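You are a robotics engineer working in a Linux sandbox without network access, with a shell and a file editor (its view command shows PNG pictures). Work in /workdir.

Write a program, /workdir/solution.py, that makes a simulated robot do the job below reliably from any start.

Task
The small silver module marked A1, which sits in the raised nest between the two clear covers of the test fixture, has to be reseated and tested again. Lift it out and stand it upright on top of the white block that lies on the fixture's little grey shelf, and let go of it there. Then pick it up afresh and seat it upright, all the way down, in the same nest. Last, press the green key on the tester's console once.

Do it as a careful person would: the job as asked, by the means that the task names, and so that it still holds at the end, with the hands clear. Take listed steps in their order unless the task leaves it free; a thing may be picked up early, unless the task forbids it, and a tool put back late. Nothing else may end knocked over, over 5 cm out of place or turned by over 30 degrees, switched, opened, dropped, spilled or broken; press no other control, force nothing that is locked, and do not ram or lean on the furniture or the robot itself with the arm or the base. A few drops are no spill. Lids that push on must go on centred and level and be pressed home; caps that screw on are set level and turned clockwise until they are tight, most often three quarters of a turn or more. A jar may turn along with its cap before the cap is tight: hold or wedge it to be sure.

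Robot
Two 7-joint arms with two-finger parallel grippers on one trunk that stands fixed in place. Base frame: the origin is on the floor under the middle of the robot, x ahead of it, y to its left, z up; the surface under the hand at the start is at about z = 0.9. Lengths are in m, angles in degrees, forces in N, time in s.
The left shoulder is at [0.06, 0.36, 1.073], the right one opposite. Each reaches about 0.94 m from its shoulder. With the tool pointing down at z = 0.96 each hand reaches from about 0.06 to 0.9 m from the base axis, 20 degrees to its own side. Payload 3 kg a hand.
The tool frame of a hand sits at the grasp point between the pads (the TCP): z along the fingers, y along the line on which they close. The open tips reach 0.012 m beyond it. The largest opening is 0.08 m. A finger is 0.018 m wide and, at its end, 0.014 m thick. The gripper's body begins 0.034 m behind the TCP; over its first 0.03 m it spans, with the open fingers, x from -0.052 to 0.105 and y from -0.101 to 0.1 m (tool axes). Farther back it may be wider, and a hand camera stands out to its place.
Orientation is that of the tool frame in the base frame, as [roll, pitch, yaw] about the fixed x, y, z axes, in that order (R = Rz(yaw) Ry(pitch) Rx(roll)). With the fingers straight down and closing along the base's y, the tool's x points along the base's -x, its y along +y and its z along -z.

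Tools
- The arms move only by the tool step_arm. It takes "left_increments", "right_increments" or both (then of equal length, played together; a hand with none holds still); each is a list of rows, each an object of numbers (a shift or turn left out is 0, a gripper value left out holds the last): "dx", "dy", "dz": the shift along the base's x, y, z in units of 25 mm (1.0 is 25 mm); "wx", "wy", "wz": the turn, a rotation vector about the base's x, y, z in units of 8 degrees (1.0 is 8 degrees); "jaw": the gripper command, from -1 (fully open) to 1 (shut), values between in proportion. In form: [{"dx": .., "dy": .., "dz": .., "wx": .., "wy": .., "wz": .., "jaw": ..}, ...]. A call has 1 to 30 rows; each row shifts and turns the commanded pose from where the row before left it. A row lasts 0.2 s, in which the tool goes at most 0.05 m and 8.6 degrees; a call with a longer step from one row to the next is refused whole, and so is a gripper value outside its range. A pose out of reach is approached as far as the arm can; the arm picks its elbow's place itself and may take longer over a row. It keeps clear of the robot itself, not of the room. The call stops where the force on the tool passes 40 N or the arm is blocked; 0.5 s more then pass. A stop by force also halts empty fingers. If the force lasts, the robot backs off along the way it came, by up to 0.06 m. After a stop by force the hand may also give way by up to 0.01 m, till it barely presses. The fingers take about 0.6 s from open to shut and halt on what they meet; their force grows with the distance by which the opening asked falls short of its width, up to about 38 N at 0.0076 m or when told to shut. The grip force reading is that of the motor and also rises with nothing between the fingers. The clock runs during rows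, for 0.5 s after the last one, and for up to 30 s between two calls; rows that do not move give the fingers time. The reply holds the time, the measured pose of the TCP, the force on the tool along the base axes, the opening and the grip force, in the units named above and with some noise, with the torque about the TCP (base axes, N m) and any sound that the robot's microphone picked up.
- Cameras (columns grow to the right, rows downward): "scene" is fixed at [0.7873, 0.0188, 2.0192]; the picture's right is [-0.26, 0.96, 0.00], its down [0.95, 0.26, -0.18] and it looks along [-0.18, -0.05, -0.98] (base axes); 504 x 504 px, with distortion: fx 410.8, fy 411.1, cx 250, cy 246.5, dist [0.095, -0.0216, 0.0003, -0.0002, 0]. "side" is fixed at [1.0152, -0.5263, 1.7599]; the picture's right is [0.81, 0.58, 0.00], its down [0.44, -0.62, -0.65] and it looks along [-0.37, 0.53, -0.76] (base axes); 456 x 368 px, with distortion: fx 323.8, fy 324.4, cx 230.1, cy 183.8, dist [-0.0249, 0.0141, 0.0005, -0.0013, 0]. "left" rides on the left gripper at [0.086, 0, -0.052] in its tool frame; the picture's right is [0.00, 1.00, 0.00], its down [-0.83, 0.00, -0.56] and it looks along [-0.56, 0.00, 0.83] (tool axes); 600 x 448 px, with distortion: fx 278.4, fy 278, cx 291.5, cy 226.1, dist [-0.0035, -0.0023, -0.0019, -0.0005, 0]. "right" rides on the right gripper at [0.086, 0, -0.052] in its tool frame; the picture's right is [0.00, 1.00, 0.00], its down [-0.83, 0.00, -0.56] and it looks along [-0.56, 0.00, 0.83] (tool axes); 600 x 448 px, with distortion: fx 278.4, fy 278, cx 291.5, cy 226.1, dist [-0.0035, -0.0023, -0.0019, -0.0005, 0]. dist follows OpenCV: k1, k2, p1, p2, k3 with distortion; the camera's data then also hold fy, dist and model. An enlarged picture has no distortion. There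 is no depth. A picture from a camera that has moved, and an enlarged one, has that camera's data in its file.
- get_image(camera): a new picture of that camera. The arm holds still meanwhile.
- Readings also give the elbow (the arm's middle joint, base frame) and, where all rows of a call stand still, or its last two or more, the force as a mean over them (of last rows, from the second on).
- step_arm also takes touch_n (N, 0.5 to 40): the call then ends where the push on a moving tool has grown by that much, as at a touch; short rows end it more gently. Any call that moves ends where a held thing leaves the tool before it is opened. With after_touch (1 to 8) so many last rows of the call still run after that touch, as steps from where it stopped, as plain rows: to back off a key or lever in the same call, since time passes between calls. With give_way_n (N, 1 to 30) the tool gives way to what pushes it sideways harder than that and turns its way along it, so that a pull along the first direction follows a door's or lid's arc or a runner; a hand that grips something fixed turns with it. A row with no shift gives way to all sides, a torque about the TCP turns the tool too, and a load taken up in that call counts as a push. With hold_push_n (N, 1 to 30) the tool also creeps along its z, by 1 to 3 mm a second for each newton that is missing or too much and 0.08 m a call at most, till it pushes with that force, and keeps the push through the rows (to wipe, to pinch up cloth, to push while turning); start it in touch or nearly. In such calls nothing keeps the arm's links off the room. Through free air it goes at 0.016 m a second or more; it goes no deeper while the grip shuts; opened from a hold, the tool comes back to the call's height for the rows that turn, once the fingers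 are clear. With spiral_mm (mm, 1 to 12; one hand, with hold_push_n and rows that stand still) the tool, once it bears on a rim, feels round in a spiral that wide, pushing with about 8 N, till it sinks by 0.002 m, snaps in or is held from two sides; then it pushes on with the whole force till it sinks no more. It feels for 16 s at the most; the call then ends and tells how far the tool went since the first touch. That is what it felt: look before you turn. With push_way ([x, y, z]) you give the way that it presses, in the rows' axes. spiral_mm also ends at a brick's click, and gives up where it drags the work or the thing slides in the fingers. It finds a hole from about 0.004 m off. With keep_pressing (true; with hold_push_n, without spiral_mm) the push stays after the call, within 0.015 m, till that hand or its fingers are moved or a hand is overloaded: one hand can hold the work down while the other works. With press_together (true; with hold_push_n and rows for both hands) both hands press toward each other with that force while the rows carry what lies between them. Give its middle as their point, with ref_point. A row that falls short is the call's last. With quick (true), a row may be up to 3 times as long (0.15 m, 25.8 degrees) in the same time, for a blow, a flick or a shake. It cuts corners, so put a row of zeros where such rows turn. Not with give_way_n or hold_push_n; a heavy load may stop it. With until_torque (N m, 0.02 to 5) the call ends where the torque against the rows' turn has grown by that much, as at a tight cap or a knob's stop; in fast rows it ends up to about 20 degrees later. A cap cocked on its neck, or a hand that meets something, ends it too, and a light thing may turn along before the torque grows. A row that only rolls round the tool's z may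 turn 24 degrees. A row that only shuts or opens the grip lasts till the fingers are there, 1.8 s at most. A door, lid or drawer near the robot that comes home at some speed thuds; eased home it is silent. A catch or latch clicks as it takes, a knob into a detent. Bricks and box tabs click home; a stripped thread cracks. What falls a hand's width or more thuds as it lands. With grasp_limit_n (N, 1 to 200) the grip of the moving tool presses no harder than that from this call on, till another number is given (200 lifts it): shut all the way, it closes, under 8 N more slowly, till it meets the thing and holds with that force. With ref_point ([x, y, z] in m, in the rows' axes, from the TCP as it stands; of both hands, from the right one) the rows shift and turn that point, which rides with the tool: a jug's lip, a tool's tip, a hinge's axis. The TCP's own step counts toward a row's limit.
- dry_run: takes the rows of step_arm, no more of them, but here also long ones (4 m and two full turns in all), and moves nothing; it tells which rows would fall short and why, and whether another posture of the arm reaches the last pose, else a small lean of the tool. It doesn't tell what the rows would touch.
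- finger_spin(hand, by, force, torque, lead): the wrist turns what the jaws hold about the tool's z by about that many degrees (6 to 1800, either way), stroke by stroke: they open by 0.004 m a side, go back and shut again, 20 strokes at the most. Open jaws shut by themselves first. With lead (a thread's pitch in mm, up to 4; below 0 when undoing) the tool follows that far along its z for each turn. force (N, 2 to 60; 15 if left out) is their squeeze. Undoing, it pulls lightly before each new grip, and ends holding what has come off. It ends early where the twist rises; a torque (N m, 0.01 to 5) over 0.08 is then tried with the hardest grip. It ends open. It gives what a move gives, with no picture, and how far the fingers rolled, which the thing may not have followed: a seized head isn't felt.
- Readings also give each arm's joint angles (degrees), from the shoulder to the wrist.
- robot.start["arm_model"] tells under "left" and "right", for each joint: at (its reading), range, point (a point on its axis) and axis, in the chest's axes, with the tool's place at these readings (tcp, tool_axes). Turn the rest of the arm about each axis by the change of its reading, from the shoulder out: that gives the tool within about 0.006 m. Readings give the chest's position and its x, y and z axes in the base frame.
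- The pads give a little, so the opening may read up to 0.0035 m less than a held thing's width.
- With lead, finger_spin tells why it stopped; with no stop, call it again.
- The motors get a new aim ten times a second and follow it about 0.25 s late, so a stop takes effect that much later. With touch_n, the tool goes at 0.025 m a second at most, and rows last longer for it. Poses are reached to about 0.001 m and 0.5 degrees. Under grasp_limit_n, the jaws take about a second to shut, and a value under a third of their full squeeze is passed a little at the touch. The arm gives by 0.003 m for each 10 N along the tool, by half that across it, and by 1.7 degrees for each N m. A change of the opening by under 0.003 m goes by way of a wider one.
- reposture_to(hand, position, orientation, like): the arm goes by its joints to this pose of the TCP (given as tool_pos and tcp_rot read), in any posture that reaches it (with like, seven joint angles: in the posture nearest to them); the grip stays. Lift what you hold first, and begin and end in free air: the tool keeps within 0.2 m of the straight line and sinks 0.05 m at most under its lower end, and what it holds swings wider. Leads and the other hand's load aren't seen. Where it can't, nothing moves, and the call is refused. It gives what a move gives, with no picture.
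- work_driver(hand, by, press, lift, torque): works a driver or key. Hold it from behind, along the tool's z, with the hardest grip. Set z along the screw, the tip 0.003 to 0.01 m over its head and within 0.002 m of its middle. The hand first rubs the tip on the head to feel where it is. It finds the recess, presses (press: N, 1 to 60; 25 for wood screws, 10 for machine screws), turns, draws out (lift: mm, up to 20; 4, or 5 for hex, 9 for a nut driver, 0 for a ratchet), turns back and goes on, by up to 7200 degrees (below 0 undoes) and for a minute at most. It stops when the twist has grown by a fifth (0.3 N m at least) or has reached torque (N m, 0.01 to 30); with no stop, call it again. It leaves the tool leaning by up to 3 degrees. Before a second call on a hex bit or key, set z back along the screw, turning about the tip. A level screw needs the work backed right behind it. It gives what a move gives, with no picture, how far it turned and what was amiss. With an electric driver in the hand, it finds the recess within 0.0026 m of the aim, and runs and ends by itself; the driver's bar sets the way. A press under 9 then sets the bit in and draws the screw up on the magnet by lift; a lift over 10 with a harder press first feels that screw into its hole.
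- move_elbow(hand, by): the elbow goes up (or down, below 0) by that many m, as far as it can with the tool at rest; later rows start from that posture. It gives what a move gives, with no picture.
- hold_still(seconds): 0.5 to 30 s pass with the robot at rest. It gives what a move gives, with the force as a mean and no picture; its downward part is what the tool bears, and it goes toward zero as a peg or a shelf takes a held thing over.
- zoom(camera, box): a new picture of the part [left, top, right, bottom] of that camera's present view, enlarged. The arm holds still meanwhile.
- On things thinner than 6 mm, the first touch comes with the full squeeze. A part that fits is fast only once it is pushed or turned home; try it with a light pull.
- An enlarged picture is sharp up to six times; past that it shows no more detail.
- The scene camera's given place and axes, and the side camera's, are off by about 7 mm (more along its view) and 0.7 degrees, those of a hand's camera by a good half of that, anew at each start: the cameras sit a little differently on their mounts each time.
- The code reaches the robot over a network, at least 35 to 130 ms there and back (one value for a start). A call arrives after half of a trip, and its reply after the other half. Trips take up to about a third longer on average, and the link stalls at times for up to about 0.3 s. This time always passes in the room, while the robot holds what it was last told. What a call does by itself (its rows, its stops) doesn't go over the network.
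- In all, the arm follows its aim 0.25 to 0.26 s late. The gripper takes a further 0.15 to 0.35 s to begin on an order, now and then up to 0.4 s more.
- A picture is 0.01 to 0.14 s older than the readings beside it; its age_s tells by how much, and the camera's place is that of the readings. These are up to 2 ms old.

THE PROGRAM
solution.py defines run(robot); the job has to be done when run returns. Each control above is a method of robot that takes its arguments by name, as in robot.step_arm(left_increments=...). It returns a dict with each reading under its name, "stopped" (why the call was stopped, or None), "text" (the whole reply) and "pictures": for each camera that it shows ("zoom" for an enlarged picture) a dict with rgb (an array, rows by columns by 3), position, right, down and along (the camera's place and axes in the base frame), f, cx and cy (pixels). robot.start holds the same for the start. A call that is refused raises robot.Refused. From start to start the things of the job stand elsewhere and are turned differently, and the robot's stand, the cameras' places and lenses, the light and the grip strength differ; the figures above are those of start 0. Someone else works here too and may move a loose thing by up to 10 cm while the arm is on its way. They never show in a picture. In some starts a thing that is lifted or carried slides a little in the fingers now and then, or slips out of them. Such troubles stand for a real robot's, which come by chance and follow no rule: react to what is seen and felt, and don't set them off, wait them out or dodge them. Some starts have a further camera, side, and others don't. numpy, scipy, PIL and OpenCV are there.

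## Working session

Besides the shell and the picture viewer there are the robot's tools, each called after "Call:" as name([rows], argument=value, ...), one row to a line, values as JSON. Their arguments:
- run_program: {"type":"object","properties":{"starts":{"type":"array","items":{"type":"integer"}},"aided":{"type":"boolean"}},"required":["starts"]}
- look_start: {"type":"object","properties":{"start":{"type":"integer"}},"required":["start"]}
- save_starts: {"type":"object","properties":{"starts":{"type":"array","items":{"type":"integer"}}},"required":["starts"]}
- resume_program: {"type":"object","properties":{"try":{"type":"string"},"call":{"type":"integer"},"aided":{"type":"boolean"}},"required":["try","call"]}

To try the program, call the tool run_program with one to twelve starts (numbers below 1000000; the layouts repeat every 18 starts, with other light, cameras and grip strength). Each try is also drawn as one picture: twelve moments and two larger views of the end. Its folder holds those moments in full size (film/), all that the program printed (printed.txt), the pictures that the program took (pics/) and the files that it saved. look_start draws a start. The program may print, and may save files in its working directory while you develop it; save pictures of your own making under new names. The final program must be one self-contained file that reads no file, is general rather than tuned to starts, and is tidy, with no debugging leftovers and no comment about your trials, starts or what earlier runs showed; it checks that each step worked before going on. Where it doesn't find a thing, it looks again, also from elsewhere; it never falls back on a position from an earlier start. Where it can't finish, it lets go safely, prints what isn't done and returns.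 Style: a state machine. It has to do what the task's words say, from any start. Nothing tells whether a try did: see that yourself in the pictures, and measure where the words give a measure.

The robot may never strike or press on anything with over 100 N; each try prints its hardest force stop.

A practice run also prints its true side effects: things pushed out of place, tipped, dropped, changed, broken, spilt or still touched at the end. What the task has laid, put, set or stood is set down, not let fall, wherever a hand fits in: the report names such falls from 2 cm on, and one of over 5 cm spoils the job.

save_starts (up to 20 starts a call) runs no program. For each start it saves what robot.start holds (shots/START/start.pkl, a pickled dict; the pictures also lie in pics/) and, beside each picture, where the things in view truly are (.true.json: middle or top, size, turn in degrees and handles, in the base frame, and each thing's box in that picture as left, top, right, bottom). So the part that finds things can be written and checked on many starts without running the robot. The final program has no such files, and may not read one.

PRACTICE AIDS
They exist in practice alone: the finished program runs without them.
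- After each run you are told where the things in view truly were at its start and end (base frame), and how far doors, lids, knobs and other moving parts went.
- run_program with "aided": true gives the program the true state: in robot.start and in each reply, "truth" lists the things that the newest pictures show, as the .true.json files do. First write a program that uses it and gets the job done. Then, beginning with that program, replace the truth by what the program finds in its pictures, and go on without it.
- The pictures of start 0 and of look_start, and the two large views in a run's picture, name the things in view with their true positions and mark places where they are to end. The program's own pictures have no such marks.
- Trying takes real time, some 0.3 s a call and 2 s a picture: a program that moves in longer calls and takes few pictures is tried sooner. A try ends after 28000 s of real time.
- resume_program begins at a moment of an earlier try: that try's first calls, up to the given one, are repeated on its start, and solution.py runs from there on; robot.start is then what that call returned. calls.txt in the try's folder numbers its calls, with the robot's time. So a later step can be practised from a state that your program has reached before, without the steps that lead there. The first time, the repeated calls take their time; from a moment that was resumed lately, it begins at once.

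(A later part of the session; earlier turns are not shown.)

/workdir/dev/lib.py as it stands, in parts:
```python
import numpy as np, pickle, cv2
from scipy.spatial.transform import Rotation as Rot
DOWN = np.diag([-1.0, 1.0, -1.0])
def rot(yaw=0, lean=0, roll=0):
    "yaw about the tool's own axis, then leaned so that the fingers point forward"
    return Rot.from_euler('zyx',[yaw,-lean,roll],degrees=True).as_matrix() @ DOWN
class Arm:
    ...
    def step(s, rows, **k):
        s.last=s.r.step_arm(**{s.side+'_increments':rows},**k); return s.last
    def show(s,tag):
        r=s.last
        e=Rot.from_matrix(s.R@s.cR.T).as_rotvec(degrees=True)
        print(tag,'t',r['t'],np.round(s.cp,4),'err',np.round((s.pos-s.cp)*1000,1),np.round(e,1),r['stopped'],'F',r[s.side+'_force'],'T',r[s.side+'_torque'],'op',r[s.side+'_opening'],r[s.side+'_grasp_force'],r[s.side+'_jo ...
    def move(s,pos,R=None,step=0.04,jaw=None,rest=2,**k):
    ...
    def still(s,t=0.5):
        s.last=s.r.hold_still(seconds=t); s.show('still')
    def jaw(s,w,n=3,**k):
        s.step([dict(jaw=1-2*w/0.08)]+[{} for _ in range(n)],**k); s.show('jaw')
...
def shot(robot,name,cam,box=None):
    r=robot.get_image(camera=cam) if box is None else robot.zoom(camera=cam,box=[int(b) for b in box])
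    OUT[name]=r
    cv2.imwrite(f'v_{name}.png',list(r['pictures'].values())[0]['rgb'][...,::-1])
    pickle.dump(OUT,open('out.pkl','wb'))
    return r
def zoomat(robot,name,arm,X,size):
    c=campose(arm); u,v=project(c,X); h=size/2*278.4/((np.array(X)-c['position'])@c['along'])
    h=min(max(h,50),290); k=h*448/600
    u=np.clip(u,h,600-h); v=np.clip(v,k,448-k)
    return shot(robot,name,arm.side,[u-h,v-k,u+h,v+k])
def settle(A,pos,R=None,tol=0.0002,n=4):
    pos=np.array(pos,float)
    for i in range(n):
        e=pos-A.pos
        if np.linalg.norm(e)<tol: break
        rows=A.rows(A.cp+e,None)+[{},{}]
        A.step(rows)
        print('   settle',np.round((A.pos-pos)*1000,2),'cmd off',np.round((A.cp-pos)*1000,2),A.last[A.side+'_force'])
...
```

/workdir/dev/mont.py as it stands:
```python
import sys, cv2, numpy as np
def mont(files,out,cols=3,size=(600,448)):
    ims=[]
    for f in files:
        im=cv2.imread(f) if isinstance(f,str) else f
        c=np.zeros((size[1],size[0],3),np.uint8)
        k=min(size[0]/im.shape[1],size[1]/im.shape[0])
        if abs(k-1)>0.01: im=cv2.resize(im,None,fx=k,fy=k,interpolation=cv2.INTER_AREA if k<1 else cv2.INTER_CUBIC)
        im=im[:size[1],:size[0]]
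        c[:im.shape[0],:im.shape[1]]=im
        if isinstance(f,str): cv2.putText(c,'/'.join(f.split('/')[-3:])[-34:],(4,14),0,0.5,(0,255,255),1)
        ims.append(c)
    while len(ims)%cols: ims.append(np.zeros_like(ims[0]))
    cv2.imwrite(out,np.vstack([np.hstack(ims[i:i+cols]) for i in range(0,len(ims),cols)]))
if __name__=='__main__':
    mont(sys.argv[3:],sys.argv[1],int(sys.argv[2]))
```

```bash
cd /workdir; python3 - <<'EOF'
s=open('dev/lib.py').read()
s=s.replace("import numpy as np, pickle, cv2","import numpy as np, pickle, cv2\nimport builtins\ndef print(*a):\n    with open('log.txt','a') as f: builtins.print(*a,file=f)")
open('dev/lib.py','w').write(s)
EOF
cat > dev/e5.py <<'EOF'
def run(robot):
    R=Arm(robot,'right'); L=Arm(robot,'left')
    def get(r,name,near):
        T=[t for t in r['truth'] if t['name']==name and np.linalg.norm(np.array(t['centre'])-near)<0.25]
        return min(T,key=lambda t:np.linalg.norm(np.array(t['centre'])-near)) if T else None
    up=np.array([0,0,1.])
    M=np.array(get(robot.start,'small silver module',[0.85,-0.33,0.96])['centre'])-0.014*up
    K=np.array(get(robot.start,'green test key',[0.8,0.33,0.96])['centre'])+0.005*up
    G=np.array([-0.006,0,0.0225]); Q=rot(180,17)
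    def z(n,X,size=0.08,arm=R):
        r=zoomat(robot,n,arm,X,size); m=get(r,'small silver module',X); b=get(r,'white setting block',X)
        print(n,'module',m and (m['centre'],m['yaw'],m['tilt']),'block',b and (b['centre'],b['yaw']),'rel',m and np.round((m['centre']-R.pos)*1000))
        return r
    R.move(M+[-0.10,0,0.2],rot(90,17))
    R.move(M+[-0.03,0,0.13],rot(90,17)); z('c90',M+0.02*up)
    R.move(M+[-0.04,0,0.16],Q,jaw=1-2*0.045/0.08); z('c180far',M+0.02*up,0.16)
    R.move(M+[-0.02,0,0.08],rot(180,32)); z('c180lean',M+0.02*up)
    R.move(M+G+0.04*up,Q); z('hover',M+0.02*up); settle(R,M+G+0.04*up,n=1)
    R.move(R.cp-0.04*up,None,step=0.01); z('open',M+0.02*up)
    R.jaw(0,n=4); z('shut',M+0.02*up)
    R.move(R.cp+0.045*up,None,step=0.01); z('lift',R.pos+[0.006,0,-0.002])
    B=np.array(get(robot.start,'white setting block',[0.65,-0.2,0.96])['centre'])+0.009*up
    R.move(B+G+[-0.03,0,0.05],Q,step=0.03)
    r=shot(robot,'block','right'); b=get(r,'white setting block',B); print('block',b)
    B=np.array(b['centre'])+0.009*up
    R.move(B+G+0.012*up,Q,step=0.02); z('overblock',R.pos+[0.006,0,-0.002])
    R.move(R.cp-0.02*up,None,step=0.002,touch_n=4,rest=0); R.still()
    R.jaw(0.045,n=4)
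    R.move(R.cp+0.05*up,None,step=0.02); shot(robot,'stoodwide','right'); r=z('stood',B+0.02*up)
    m=get(r,'small silver module',B); M2=np.array(m['centre'])-0.014*up
    R.move(M2+G+0.03*up,rot(180+m['yaw']-90,17)); settle(R,M2+G+0.03*up,n=1)
    R.move(R.cp-0.03*up,None,step=0.01); R.jaw(0,n=4); z('shut2',M2+0.02*up)
    R.move(R.cp+0.025*up,None,step=0.01)
    R.move(M+G+0.05*up,Q,step=0.03); r=z('overnest',R.pos+[0.006,0,-0.002])
    m=get(r,'small silver module',M)
    rel=np.array(m['centre'])-0.014*up-R.pos
    R.move(M-rel+0.02*up,Q,step=0.01); settle(R,M-rel+0.02*up,n=2,tol=0.0005)
    R.move(R.cp-0.024*up,None,step=0.002,touch_n=5,rest=0); R.still(); print('left to go',R.pos+rel-M)
    r=R.step([{}]*5,hold_push_n=10,spiral_mm=3); R.cp=R.pos; print(r['stopped'],r['text'].split('\n')[-1]); R.show('spiral')
    z('seated',M+0.02*up)
    R.jaw(0.045,n=4); R.move(R.cp+0.05*up,None,step=0.02); z('end',M+0.02*up)
    R.move([0.6,-0.3,1.2],Q)
    L.move(K+[-0.05,0,0.15],rot(0,10),jaw=1); shot(robot,'keyfar','left')
    L.move(K+[-0.01,0,0.06],rot(0,10)); z('key0',K,arm=L)
    L.move(K+[-0.01,0,0.06],rot(70,10)); z('key70',K,arm=L)
    L.move(K+[0,0,0.04],rot(0,10)); settle(L,K+[0,0,0.02],n=2); z('keynear',K,arm=L)
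    L.move(L.cp-0.012*up,None,step=0.001,touch_n=1.5,rest=0); L.still()
    for i in range(8):
        r=L.move(L.cp-0.001*up,None,rest=3); print(L.pos,r['text'].split('\n')[-1])
        if abs(r['left_force'][2])>12: break
    z('keydown',K,arm=L)
    L.move(L.cp+0.06*up,None); shot(robot,'after','left'); L.still(3);  shot(robot,'after2','left')
    L.move([0.6,0.3,1.2],None)
EOF
cat dev/lib.py dev/e5.py > solution.py
```

```text
(no output)
```

Call:
run_program(starts=[0,5], aided=true)

```text
start 0: the program ran to its end; ended at 100 s after 71 calls; force stops 0; side effects: none; picture: runs/006_start0/film.png
truly, at the start (base frame, m): small silver module middle [0.848, -0.329, 0.96], turned 90.0 degrees; white setting block middle [0.649, -0.179, 0.964], turned 90.0 degrees; green test key middle [0.792, 0.315, 0.963], slid to -0.0 (shut 0.0, open 0.004); small silver module middle [0.647, 0.218, 0.918], turned 87.0 degrees; small silver module middle [0.647, 0.273, 0.918], turned 89.0 degrees
truly, at the end (base frame, m): small silver module middle [0.847, -0.329, 0.96], turned 90.0 degrees; white setting block middle [0.649, -0.179, 0.964], turned 90.0 degrees; green test key middle [0.792, 0.315, 0.963], slid to -0.0 (shut 0.0, open 0.004); small silver module middle [0.647, 0.273, 0.918], turned 89.0 degrees; small silver module middle [0.647, 0.328, 0.918], turned 91.0 degrees; small silver module middle [0.647, 0.218, 0.918], turned 87.0 degrees; small silver module middle [0.647, 0.383, 0.918], turned 93.0 degrees; small silver module middle [0.707, 0.273, 0.918], turned 90.0 degrees; small silver module middle [0.707, 0.328, 0.918], turned 92.0 degrees; blue program key middle [0.792, 0.263, 0.963], slid to -0.0 (shut 0.0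, open 0.004); black module tray middle [0.677, 0.3, 0.906], turned 90.0 degrees; small silver module middle [0.707, 0.218, 0.918], turned 88.0 degrees; yellow insulation key middle [0.792, 0.211, 0.963], slid to -0.0 (shut 0.0, open 0.004); white reset key middle [0.792, 0.159, 0.963], slid to -0.0 (shut 0.0, open 0.004); main switch middle [0.858, 0.308, 0.965], turned to 90.0 degrees (shut 0.0, open 90.0); green circuit board middle [0.648, 0.481, 0.91], turned 93.0 degrees
truly, parts that move: green test key slides from 0 (shut) to 4 (open) mm: -0 at the start, -0 to 4 on the way, -0 at the end; programming cover turns from 0 (shut) to 100 (open) degrees: -0 at the start, -0 to -0 on the way, -0 at the end; insulation test cover turns from 0 (shut) to 100 (open) degrees: -0 at the start, -0 to -0 on the way, -0 at the end; test probe slides from 0 (shut) to 12 (open) mm: -0 at the start, -0 to -0 on the way, -0 at the end; right clamp lever turns from 0 (shut) to 59 (open) degrees: -0 at the start, -0 to -0 on the way, -0 at the end; left clamp lever turns from 0 (shut) to 59 (open) degrees: -0 at the start, -0 to -0 on the way, -0 at the end; right clamp bar turns from -3 (shut) to 90 (open) degrees: -1 at the start, -1 to -1 on the way, -1 at the end; left clamp bar turns from -3 (shut) to 90 (open) degrees: -1.7 at the start, -1.7 to -1.7 on the way, -1.7 at the end

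start 5: the program ran to its end; ended at 101 s after 71 calls; force stops 0; side effects: none; picture: runs/006_start5/film.png
truly, at the start (base frame, m): small silver module middle [0.898, -0.329, 0.96], turned 90.0 degrees; white setting block middle [0.698, -0.171, 0.964], turned 3.0 degrees; green test key middle [0.842, 0.315, 0.963], slid to -0.0 (shut 0.0, open 0.004); right clamp lever middle [0.815, -0.08, 0.957], turned to -0.0 degrees (shut 0.0, open 59.0); right clamp bar middle [0.815, -0.104, 0.917], turned to -1.0 degrees (shut -3.0, open 90.0); small silver module middle [0.681, 0.273, 0.918], turned 89.0 degrees; small silver module middle [0.681, 0.328, 0.918], turned 91.0 degrees; small silver module middle [0.681, 0.218, 0.918], turned 87.0 degrees; small silver module middle [0.681, 0.383, 0.918], turned 93.0 degrees; insulation test cover middle [0.885, -0.226, 0.932], turned to -0.0 degrees (shut 0.0, open 100.0)
truly, at the end (base frame, m): small silver module middle [0.897, -0.329, 0.96], turned 90.0 degrees; white setting block middle [0.698, -0.171, 0.964], turned 3.0 degrees; green test key middle [0.842, 0.315, 0.963], slid to -0.0 (shut 0.0, open 0.004); small silver module middle [0.681, 0.273, 0.918], turned 89.0 degrees; small silver module middle [0.681, 0.328, 0.918], turned 91.0 degrees; small silver module middle [0.681, 0.218, 0.918], turned 87.0 degrees; small silver module middle [0.681, 0.383, 0.918], turned 93.0 degrees; black module tray middle [0.711, 0.3, 0.906], turned 90.0 degrees; small silver module middle [0.741, 0.273, 0.918], turned 90.0 degrees; small silver module middle [0.741, 0.328, 0.918], turned 92.0 degrees; small silver module middle [0.741, 0.218, 0.918], turned 88.0 degrees; blue program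 key middle [0.842, 0.263, 0.963], slid to -0.0 (shut 0.0, open 0.004); yellow insulation key middle [0.842, 0.211, 0.963], slid to -0.0 (shut 0.0, open 0.004); green circuit board middle [0.682, 0.481, 0.91], turned 93.0 degrees; white reset key middle [0.842, 0.159, 0.963], slid to -0.0 (shut 0.0, open 0.004); red emergency stop middle [0.847, 0.094, 0.986], slid to 0.0 (shut 0.0, open 0.008)
truly, parts that move: green test key slides from 0 (shut) to 4 (open) mm: -0 at the start, -0 to 4 on the way, -0 at the end; right clamp lever turns from 0 (shut) to 59 (open) degrees: -0 at the start, -0 to -0 on the way, -0 at the end; right clamp bar turns from -3 (shut) to 90 (open) degrees: -1 at the start, -1 to -1 on the way, -1 at the end; insulation test cover turns from 0 (shut) to 100 (open) degrees: -0 at the start, -0 to -0 on the way, -0 at the end; programming cover turns from 0 (shut) to 100 (open) degrees: -0 at the start, -0 to -0 on the way, -0 at the end; test probe slides from 0 (shut) to 12 (open) mm: -0 at the start, -0 to -0 on the way, -0 at the end; left clamp lever turns from 0 (shut) to 59 (open) degrees: -0 at the start, -0 to -0 on the way, -0 at the end; left clamp bar turns from -3 (shut) to 90 (open) degrees: -1.7 at the start, -1.7 to -1.7 on the way, -1.7 at the end
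```

```bash
cd /workdir; for s in 0 5; do grep -v "^move\|settle\|^t:\|^jaw" runs/006_start$s/log.txt | sed 's/  */ /g; s/ T \[.*//' | cut -c1-170; grep "^move" runs/006_start$s/log.txt | tail -9 | head -7| sed 's/  */ /g; s/ T \[.*//; s/stopped in.*got/STOP/' ; done;  python3 dev/mont.py pics/m1.png 3 runs/006_start0/v_{block,keyfar,key0,keynear,keydown,after}.png
```

```text
c90 module ([0.848, -0.329, 0.96], 90.0, 0) block ([0.649, -0.179, 0.964], 90.0) rel [ 29. -1. -115.]
c180far module ([0.848, -0.329, 0.96], 90.0, 0) block ([0.649, -0.179, 0.964], 90.0) rel [ 40. 1. -145.]
c180lean module ([0.848, -0.329, 0.96], 90.0, 0) block ([0.649, -0.179, 0.964], 90.0) rel [ 20. 1. -66.]
hover module ([0.848, -0.329, 0.96], 90.0, 0) block ([0.649, -0.179, 0.964], 90.0) rel [ 6. 0. -49.]
open module ([0.848, -0.329, 0.96], 90.0, 0) block ([0.649, -0.179, 0.964], 90.0) rel [ 6. 1. -9.]
shut module ([0.848, -0.33, 0.96], 90.0, 0) block ([0.649, -0.179, 0.964], 90.0) rel [ 6. -1. -8.]
lift module ([0.848, -0.328, 1.006], 90.0, 0) block None rel [ 7. -0. -8.]
block {'name': 'white setting block', 'centre': [0.649, -0.179, 0.964], 'size': [0.079, 0.05, 0.018], 'yaw': 90.0, 'tilt': 0, 'foot_top_z': [0.955, 0.973]}
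overblock module ([0.648, -0.178, 0.998], 90.0, 0) block ([0.649, -0.179, 0.964], 90.0) rel [ 6. 0. -8.]
still t 27.6 [ 0.6423 -0.1789 0.9949] err [ 0.1 -0.2 0. ] [ 0. 0.1 -0. ] None F [0.9, -0.3, -0.2]
stood module ([0.649, -0.179, 0.987], 90.0, 0) block ([0.649, -0.179, 0.964], 90.0) rel [ 5. 1. -58.]
shut2 module ([0.649, -0.178, 0.987], 90.0, 0) block ([0.649, -0.179, 0.964], 90.0) rel [ 8. -1. -9.]
overnest module ([0.851, -0.33, 1.008], 90.0, 0) block None rel [ 8. -0. -9.]
still t 48.9 [ 0.8388 -0.3282 0.9824] err [0. 0.1 0. ] [0. 0. 0.] None F [0.3, 0.7, -0.1]
left to go [-0.0013 0.0007 0.013 ]
stopped in row 5 (right hand): it sank and bears again, or is held from two sides; the commanded pose is now the measured one stopped in row 5 (right hand): it sank and b
spiral t 58.5 [ 0.8391 -0.3284 0.9691] err [0. 0. 0.] [ 0.2 -0.4 0.6] stopped in row 5 (right hand): it sank and bears again, or is held from two sides; the commanded pos
seated module ([0.847, -0.328, 0.96], 90.0, 0) block ([0.649, -0.179, 0.964], 90.0) rel [ 8. 0. -9.]
end module ([0.847, -0.328, 0.96], 90.0, 0) block ([0.649, -0.179, 0.964], 90.0) rel [ 10. 2. -58.]
key0 module ([0.707, 0.328, 0.918], 92.0, 0) block None rel [ 104. 629. -280.]
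key70 module ([0.707, 0.328, 0.918], 92.0, 0) block None rel [ 104. 629. -280.]
keynear module ([0.707, 0.328, 0.918], 92.0, 0) block None rel [ 104. 629. -280.]
still t 81.4 [0.7911 0.3163 0.981 ] err [ 0. 0. -0.1] [0. 0. 0.] None F [0.4, 0.3, 1.5]
[0.7909 0.3167 0.9801] chest axes: [[1.0, 0.0, 0.0], [0.0, 1.0, 0.0], [0.0, 0.0, 1.0]]
[0.7909 0.3167 0.9797] chest axes: [[1.0, 0.0, 0.0], [0.0, 1.0, 0.0], [0.0, 0.0, 1.0]]
[0.7909 0.3168 0.9786] heard: click
[0.7909 0.3168 0.9786] chest axes: [[1.0, 0.0, 0.0001], [0.0, 1.0, 0.0], [-0.0001, 0.0, 1.0]]
[0.791 0.3168 0.9777] chest axes: [[1.0, 0.0, 0.0001], [0.0, 1.0, 0.0], [-0.0001, 0.0, 1.0]]
[0.7908 0.317 0.9773] chest axes: [[1.0, 0.0, 0.0001], [0.0, 1.0, 0.0], [-0.0001, 0.0, 1.0]]
[0.7908 0.317 0.9772] chest axes: [[1.0, 0.0, 0.0002], [0.0, 1.0, 0.0], [-0.0002, 0.0, 1.0]]
[0.7909 0.317 0.9772] chest axes: [[1.0, 0.0, 0.0003], [0.0, 1.0, 0.0001], [-0.0003, -0.0001, 1.0]]
keydown module ([0.707, 0.328, 0.918], 92.0, 0) block None rel [ 104. 629. -280.]
still t 97.5 [0.7911 0.3163 1.033 ] err [ 1.5 -0.2 0.1] [-0.1 -0. -0. ] None F [0.7, -0.1, 0.1]
move t 84.3 [0.7911 0.3163 0.979 ] err [-0.2 0.4 0.7] [0. 0. 0.] None F [0.0, -0.3, 2.6]
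move t 85.6 [0.7911 0.3163 0.978 ] err [-0.2 0.5 0.6] [0. 0. 0.] None F [-0.6, 0.6, 2.1]
move t 87.0 [0.7911 0.3163 0.977 ] err [-0.2 0.5 1.6] [0. 0. 0.] None F [0.7, 0.0, 2.9]
move t 88.4 [0.7911 0.3163 0.976 ] err [-0.1 0.5 1.7] [0. 0. 0.] None F [0.7, -0.1, 3.2]
move t 89.7 [0.7911 0.3163 0.975 ] err [-0.3 0.7 2.3] [0. 0. 0.] None F [0.1, 0.9, 3.1]
move t 91.1 [0.7911 0.3163 0.974 ] err [-0.3 0.7 3.2] [-0.1 -0. -0. ] None F [-1.4, 0.3, 5.7]
move t 92.4 [0.7911 0.3163 0.973 ] err [-0.2 0.7 4.2] [-0.1 0.1 -0. ] None F [-4.0, -0.1, 6.6]
c90 module ([0.898, -0.329, 0.96], 90.0, 0) block None rel [ 31. 3. -115.]
c180far module ([0.898, -0.329, 0.96], 90.0, 0) block None rel [ 41. 1. -146.]
c180lean module ([0.898, -0.329, 0.96], 90.0, 0) block None rel [ 21. 0. -64.]
hover module ([0.898, -0.329, 0.96], 90.0, 0) block None rel [ 6. -0. -48.]
open module ([0.898, -0.329, 0.96], 90.0, 0) block None rel [ 6. 1. -9.]
shut module ([0.898, -0.33, 0.96], 90.0, 0) block None rel [ 6. -0. -9.]
lift module ([0.898, -0.33, 1.005], 90.0, 0) block None rel [ 6. -1. -9.]
block {'name': 'white setting block', 'centre': [0.698, -0.171, 0.964], 'size': [0.079, 0.05, 0.018], 'yaw': 3.0, 'tilt': 0, 'foot_top_z': [0.955, 0.973]}
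overblock module ([0.697, -0.171, 0.998], 90.0, 0) block ([0.698, -0.171, 0.964], 3.0) rel [ 6. 0. -9.]
still t 30.0 [ 0.6915 -0.1717 0.9958] err [0. 0. 0.] [0. 0. 0.] None F [0.4, -0.6, 0.1]
stood module ([0.698, -0.171, 0.987], 90.0, 0) block ([0.698, -0.171, 0.964], 3.0) rel [ 6. 1. -58.]
shut2 module ([0.699, -0.172, 0.987], 90.0, 0) block ([0.698, -0.171, 0.964], 3.0) rel [ 5. 0. -9.]
overnest module ([0.899, -0.329, 1.007], 90.0, 0) block None rel [ 6. 0. -10.]
still t 53.1 [ 0.8906 -0.3295 0.9826] err [0. 0.1 0.1] [0. 0. 0.] None F [0.6, -0.4, 0.5]
left to go [-0.0017 0. 0.0131]
stopped in row 5 (right hand): it sank and bears again, or is held from two sides; the commanded pose is now the measured one stopped in row 5 (right hand): it sank and b
spiral t 56.6 [ 0.894 -0.3301 0.9712] err [0. 0. 0.] [ 0. -0.7 -0. ] stopped in row 5 (right hand): it sank and bears again, or is held from two sides; the commanded pose
seated module ([0.9, -0.33, 0.961], 90.0, 2) block None rel [ 6. 0. -10.]
end module ([0.899, -0.329, 0.96], 90.0, 0) block None rel [ 5. 2. -61.]
key0 module ([0.741, 0.328, 0.918], 92.0, 0) block None rel [ 141. 627. -280.]
key70 module ([0.741, 0.328, 0.918], 92.0, 0) block None rel [ 141. 627. -280.]
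keynear module ([0.741, 0.328, 0.918], 92.0, 0) block None rel [ 141. 627. -280.]
still t 81.5 [0.841 0.3148 0.9812] err [0. 0. 0.] [0. 0. 0.] None F [-1.0, -0.1, 1.5]
[0.8415 0.3148 0.9803] chest axes: [[1.0, 0.0, 0.0], [0.0, 1.0, 0.0], [0.0, 0.0, 1.0]]
[0.8413 0.3148 0.9795] chest axes: [[1.0, 0.0, 0.0], [0.0, 1.0, 0.0], [0.0, 0.0, 1.0]]
[0.8413 0.3148 0.9791] chest axes: [[1.0, 0.0, 0.0001], [0.0, 1.0, 0.0], [-0.0001, 0.0, 1.0]]
[0.8412 0.3149 0.9781] heard: click
[0.8412 0.3149 0.9775] chest axes: [[1.0, 0.0, 0.0001], [0.0, 1.0, 0.0], [-0.0001, 0.0, 1.0]]
[0.8412 0.3149 0.9772] chest axes: [[1.0, 0.0, 0.0001], [0.0, 1.0, 0.0], [-0.0001, 0.0, 1.0]]
[0.8412 0.3149 0.9771] chest axes: [[1.0, 0.0, 0.0002], [0.0, 1.0, 0.0001], [-0.0002, -0.0001, 1.0]]
[0.8412 0.3149 0.9771] chest axes: [[1.0, 0.0, 0.0003], [0.0, 1.0, 0.0001], [-0.0003, -0.0001, 1.0]]
keydown module ([0.741, 0.328, 0.918], 92.0, 0) block None rel [ 141. 627. -280.]
still t 98.6 [0.841 0.3148 1.0332] err [ 0.2 0.1 -0.8] [0. 0. 0.] None F [-0.1, -0.3, -0.3]
move t 84.4 [0.841 0.3148 0.9792] err [0.3 0. 0.3] [0. 0. 0.] None F [0.6, 0.8, 1.5]
move t 85.8 [0.841 0.3148 0.9782] err [0.3 0. 0.9] [0. 0. 0.] None F [1.2, -0.4, 3.5]
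move t 87.3 [0.841 0.3148 0.9772] err [0.2 0.1 0.9] [0. 0. 0.] None F [0.6, -0.3, 2.7]
move t 88.7 [0.841 0.3148 0.9762] err [0.2 0.1 1.3] [0. 0. 0.] None F [-0.4, 0.1, 3.3]
move t 90.2 [0.841 0.3148 0.9752] err [0.2 0.1 2. ] [-0. -0.1 0. ] None F [0.4, 1.1, 4.6]
move t 91.6 [0.841 0.3148 0.9742] err [0.2 0.1 2.9] [-0.1 -0.1 -0. ] None F [-1.7, -2.2, 5.3]
move t 93.1 [0.841 0.3148 0.9732] err [0.2 0.1 3.9] [-0.1 -0.1 -0. ] None F [-0.8, -1.2, 7.8]
```

View /workdir/pics/m1.png

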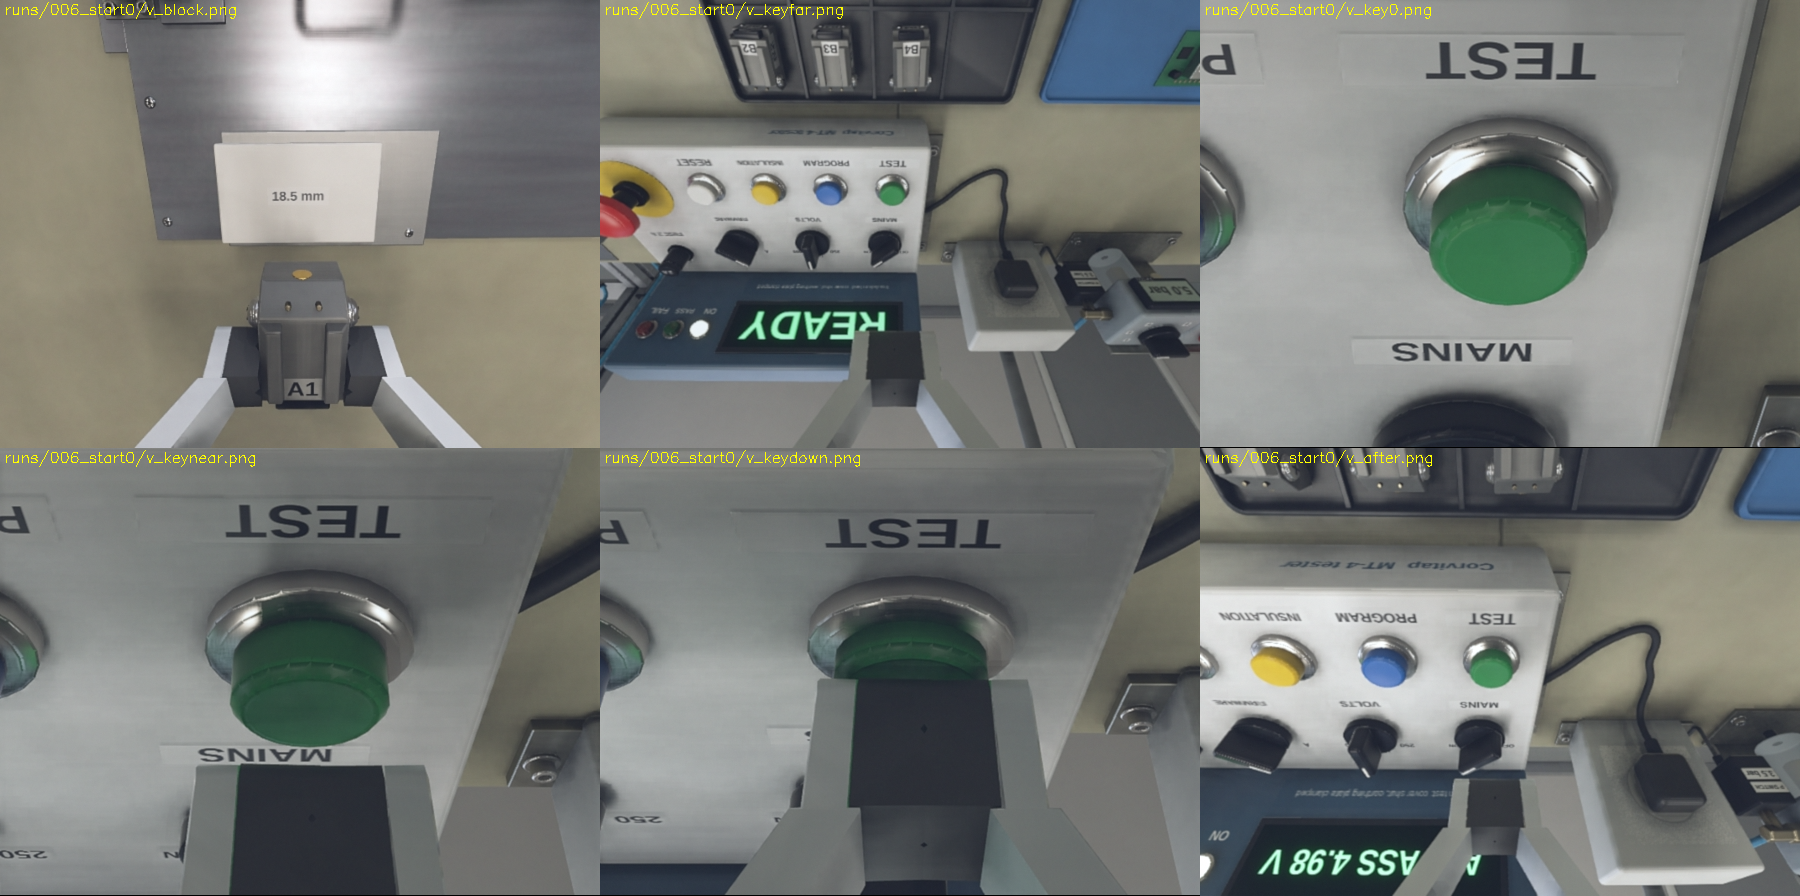

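```bash
cd /workdir; python3 - <<'EOF'
s=open('dev/e5.py').read()
i=s.index("    L.move(L.cp-0.012*up"); 
s=s[:i]+"""    r=L.move(L.cp-0.022*up,None,step=0.002,touch_n=8,rest=0); print(r['text'].split('\\n')[-2:])
    L.move(L.cp+0.06*up,None); shot(robot,'after','left')
"""
s=s.replace("rel=np.array(m['centre'])-0.014*up-R.pos","rel=np.array(m['centre'])-0.014*up-R.pos-[0.0005,0,0]")
open('dev/e5.py','w').write(s)
EOF
cat dev/lib.py dev/e5.py > solution.py
```

```text
(no output)
```

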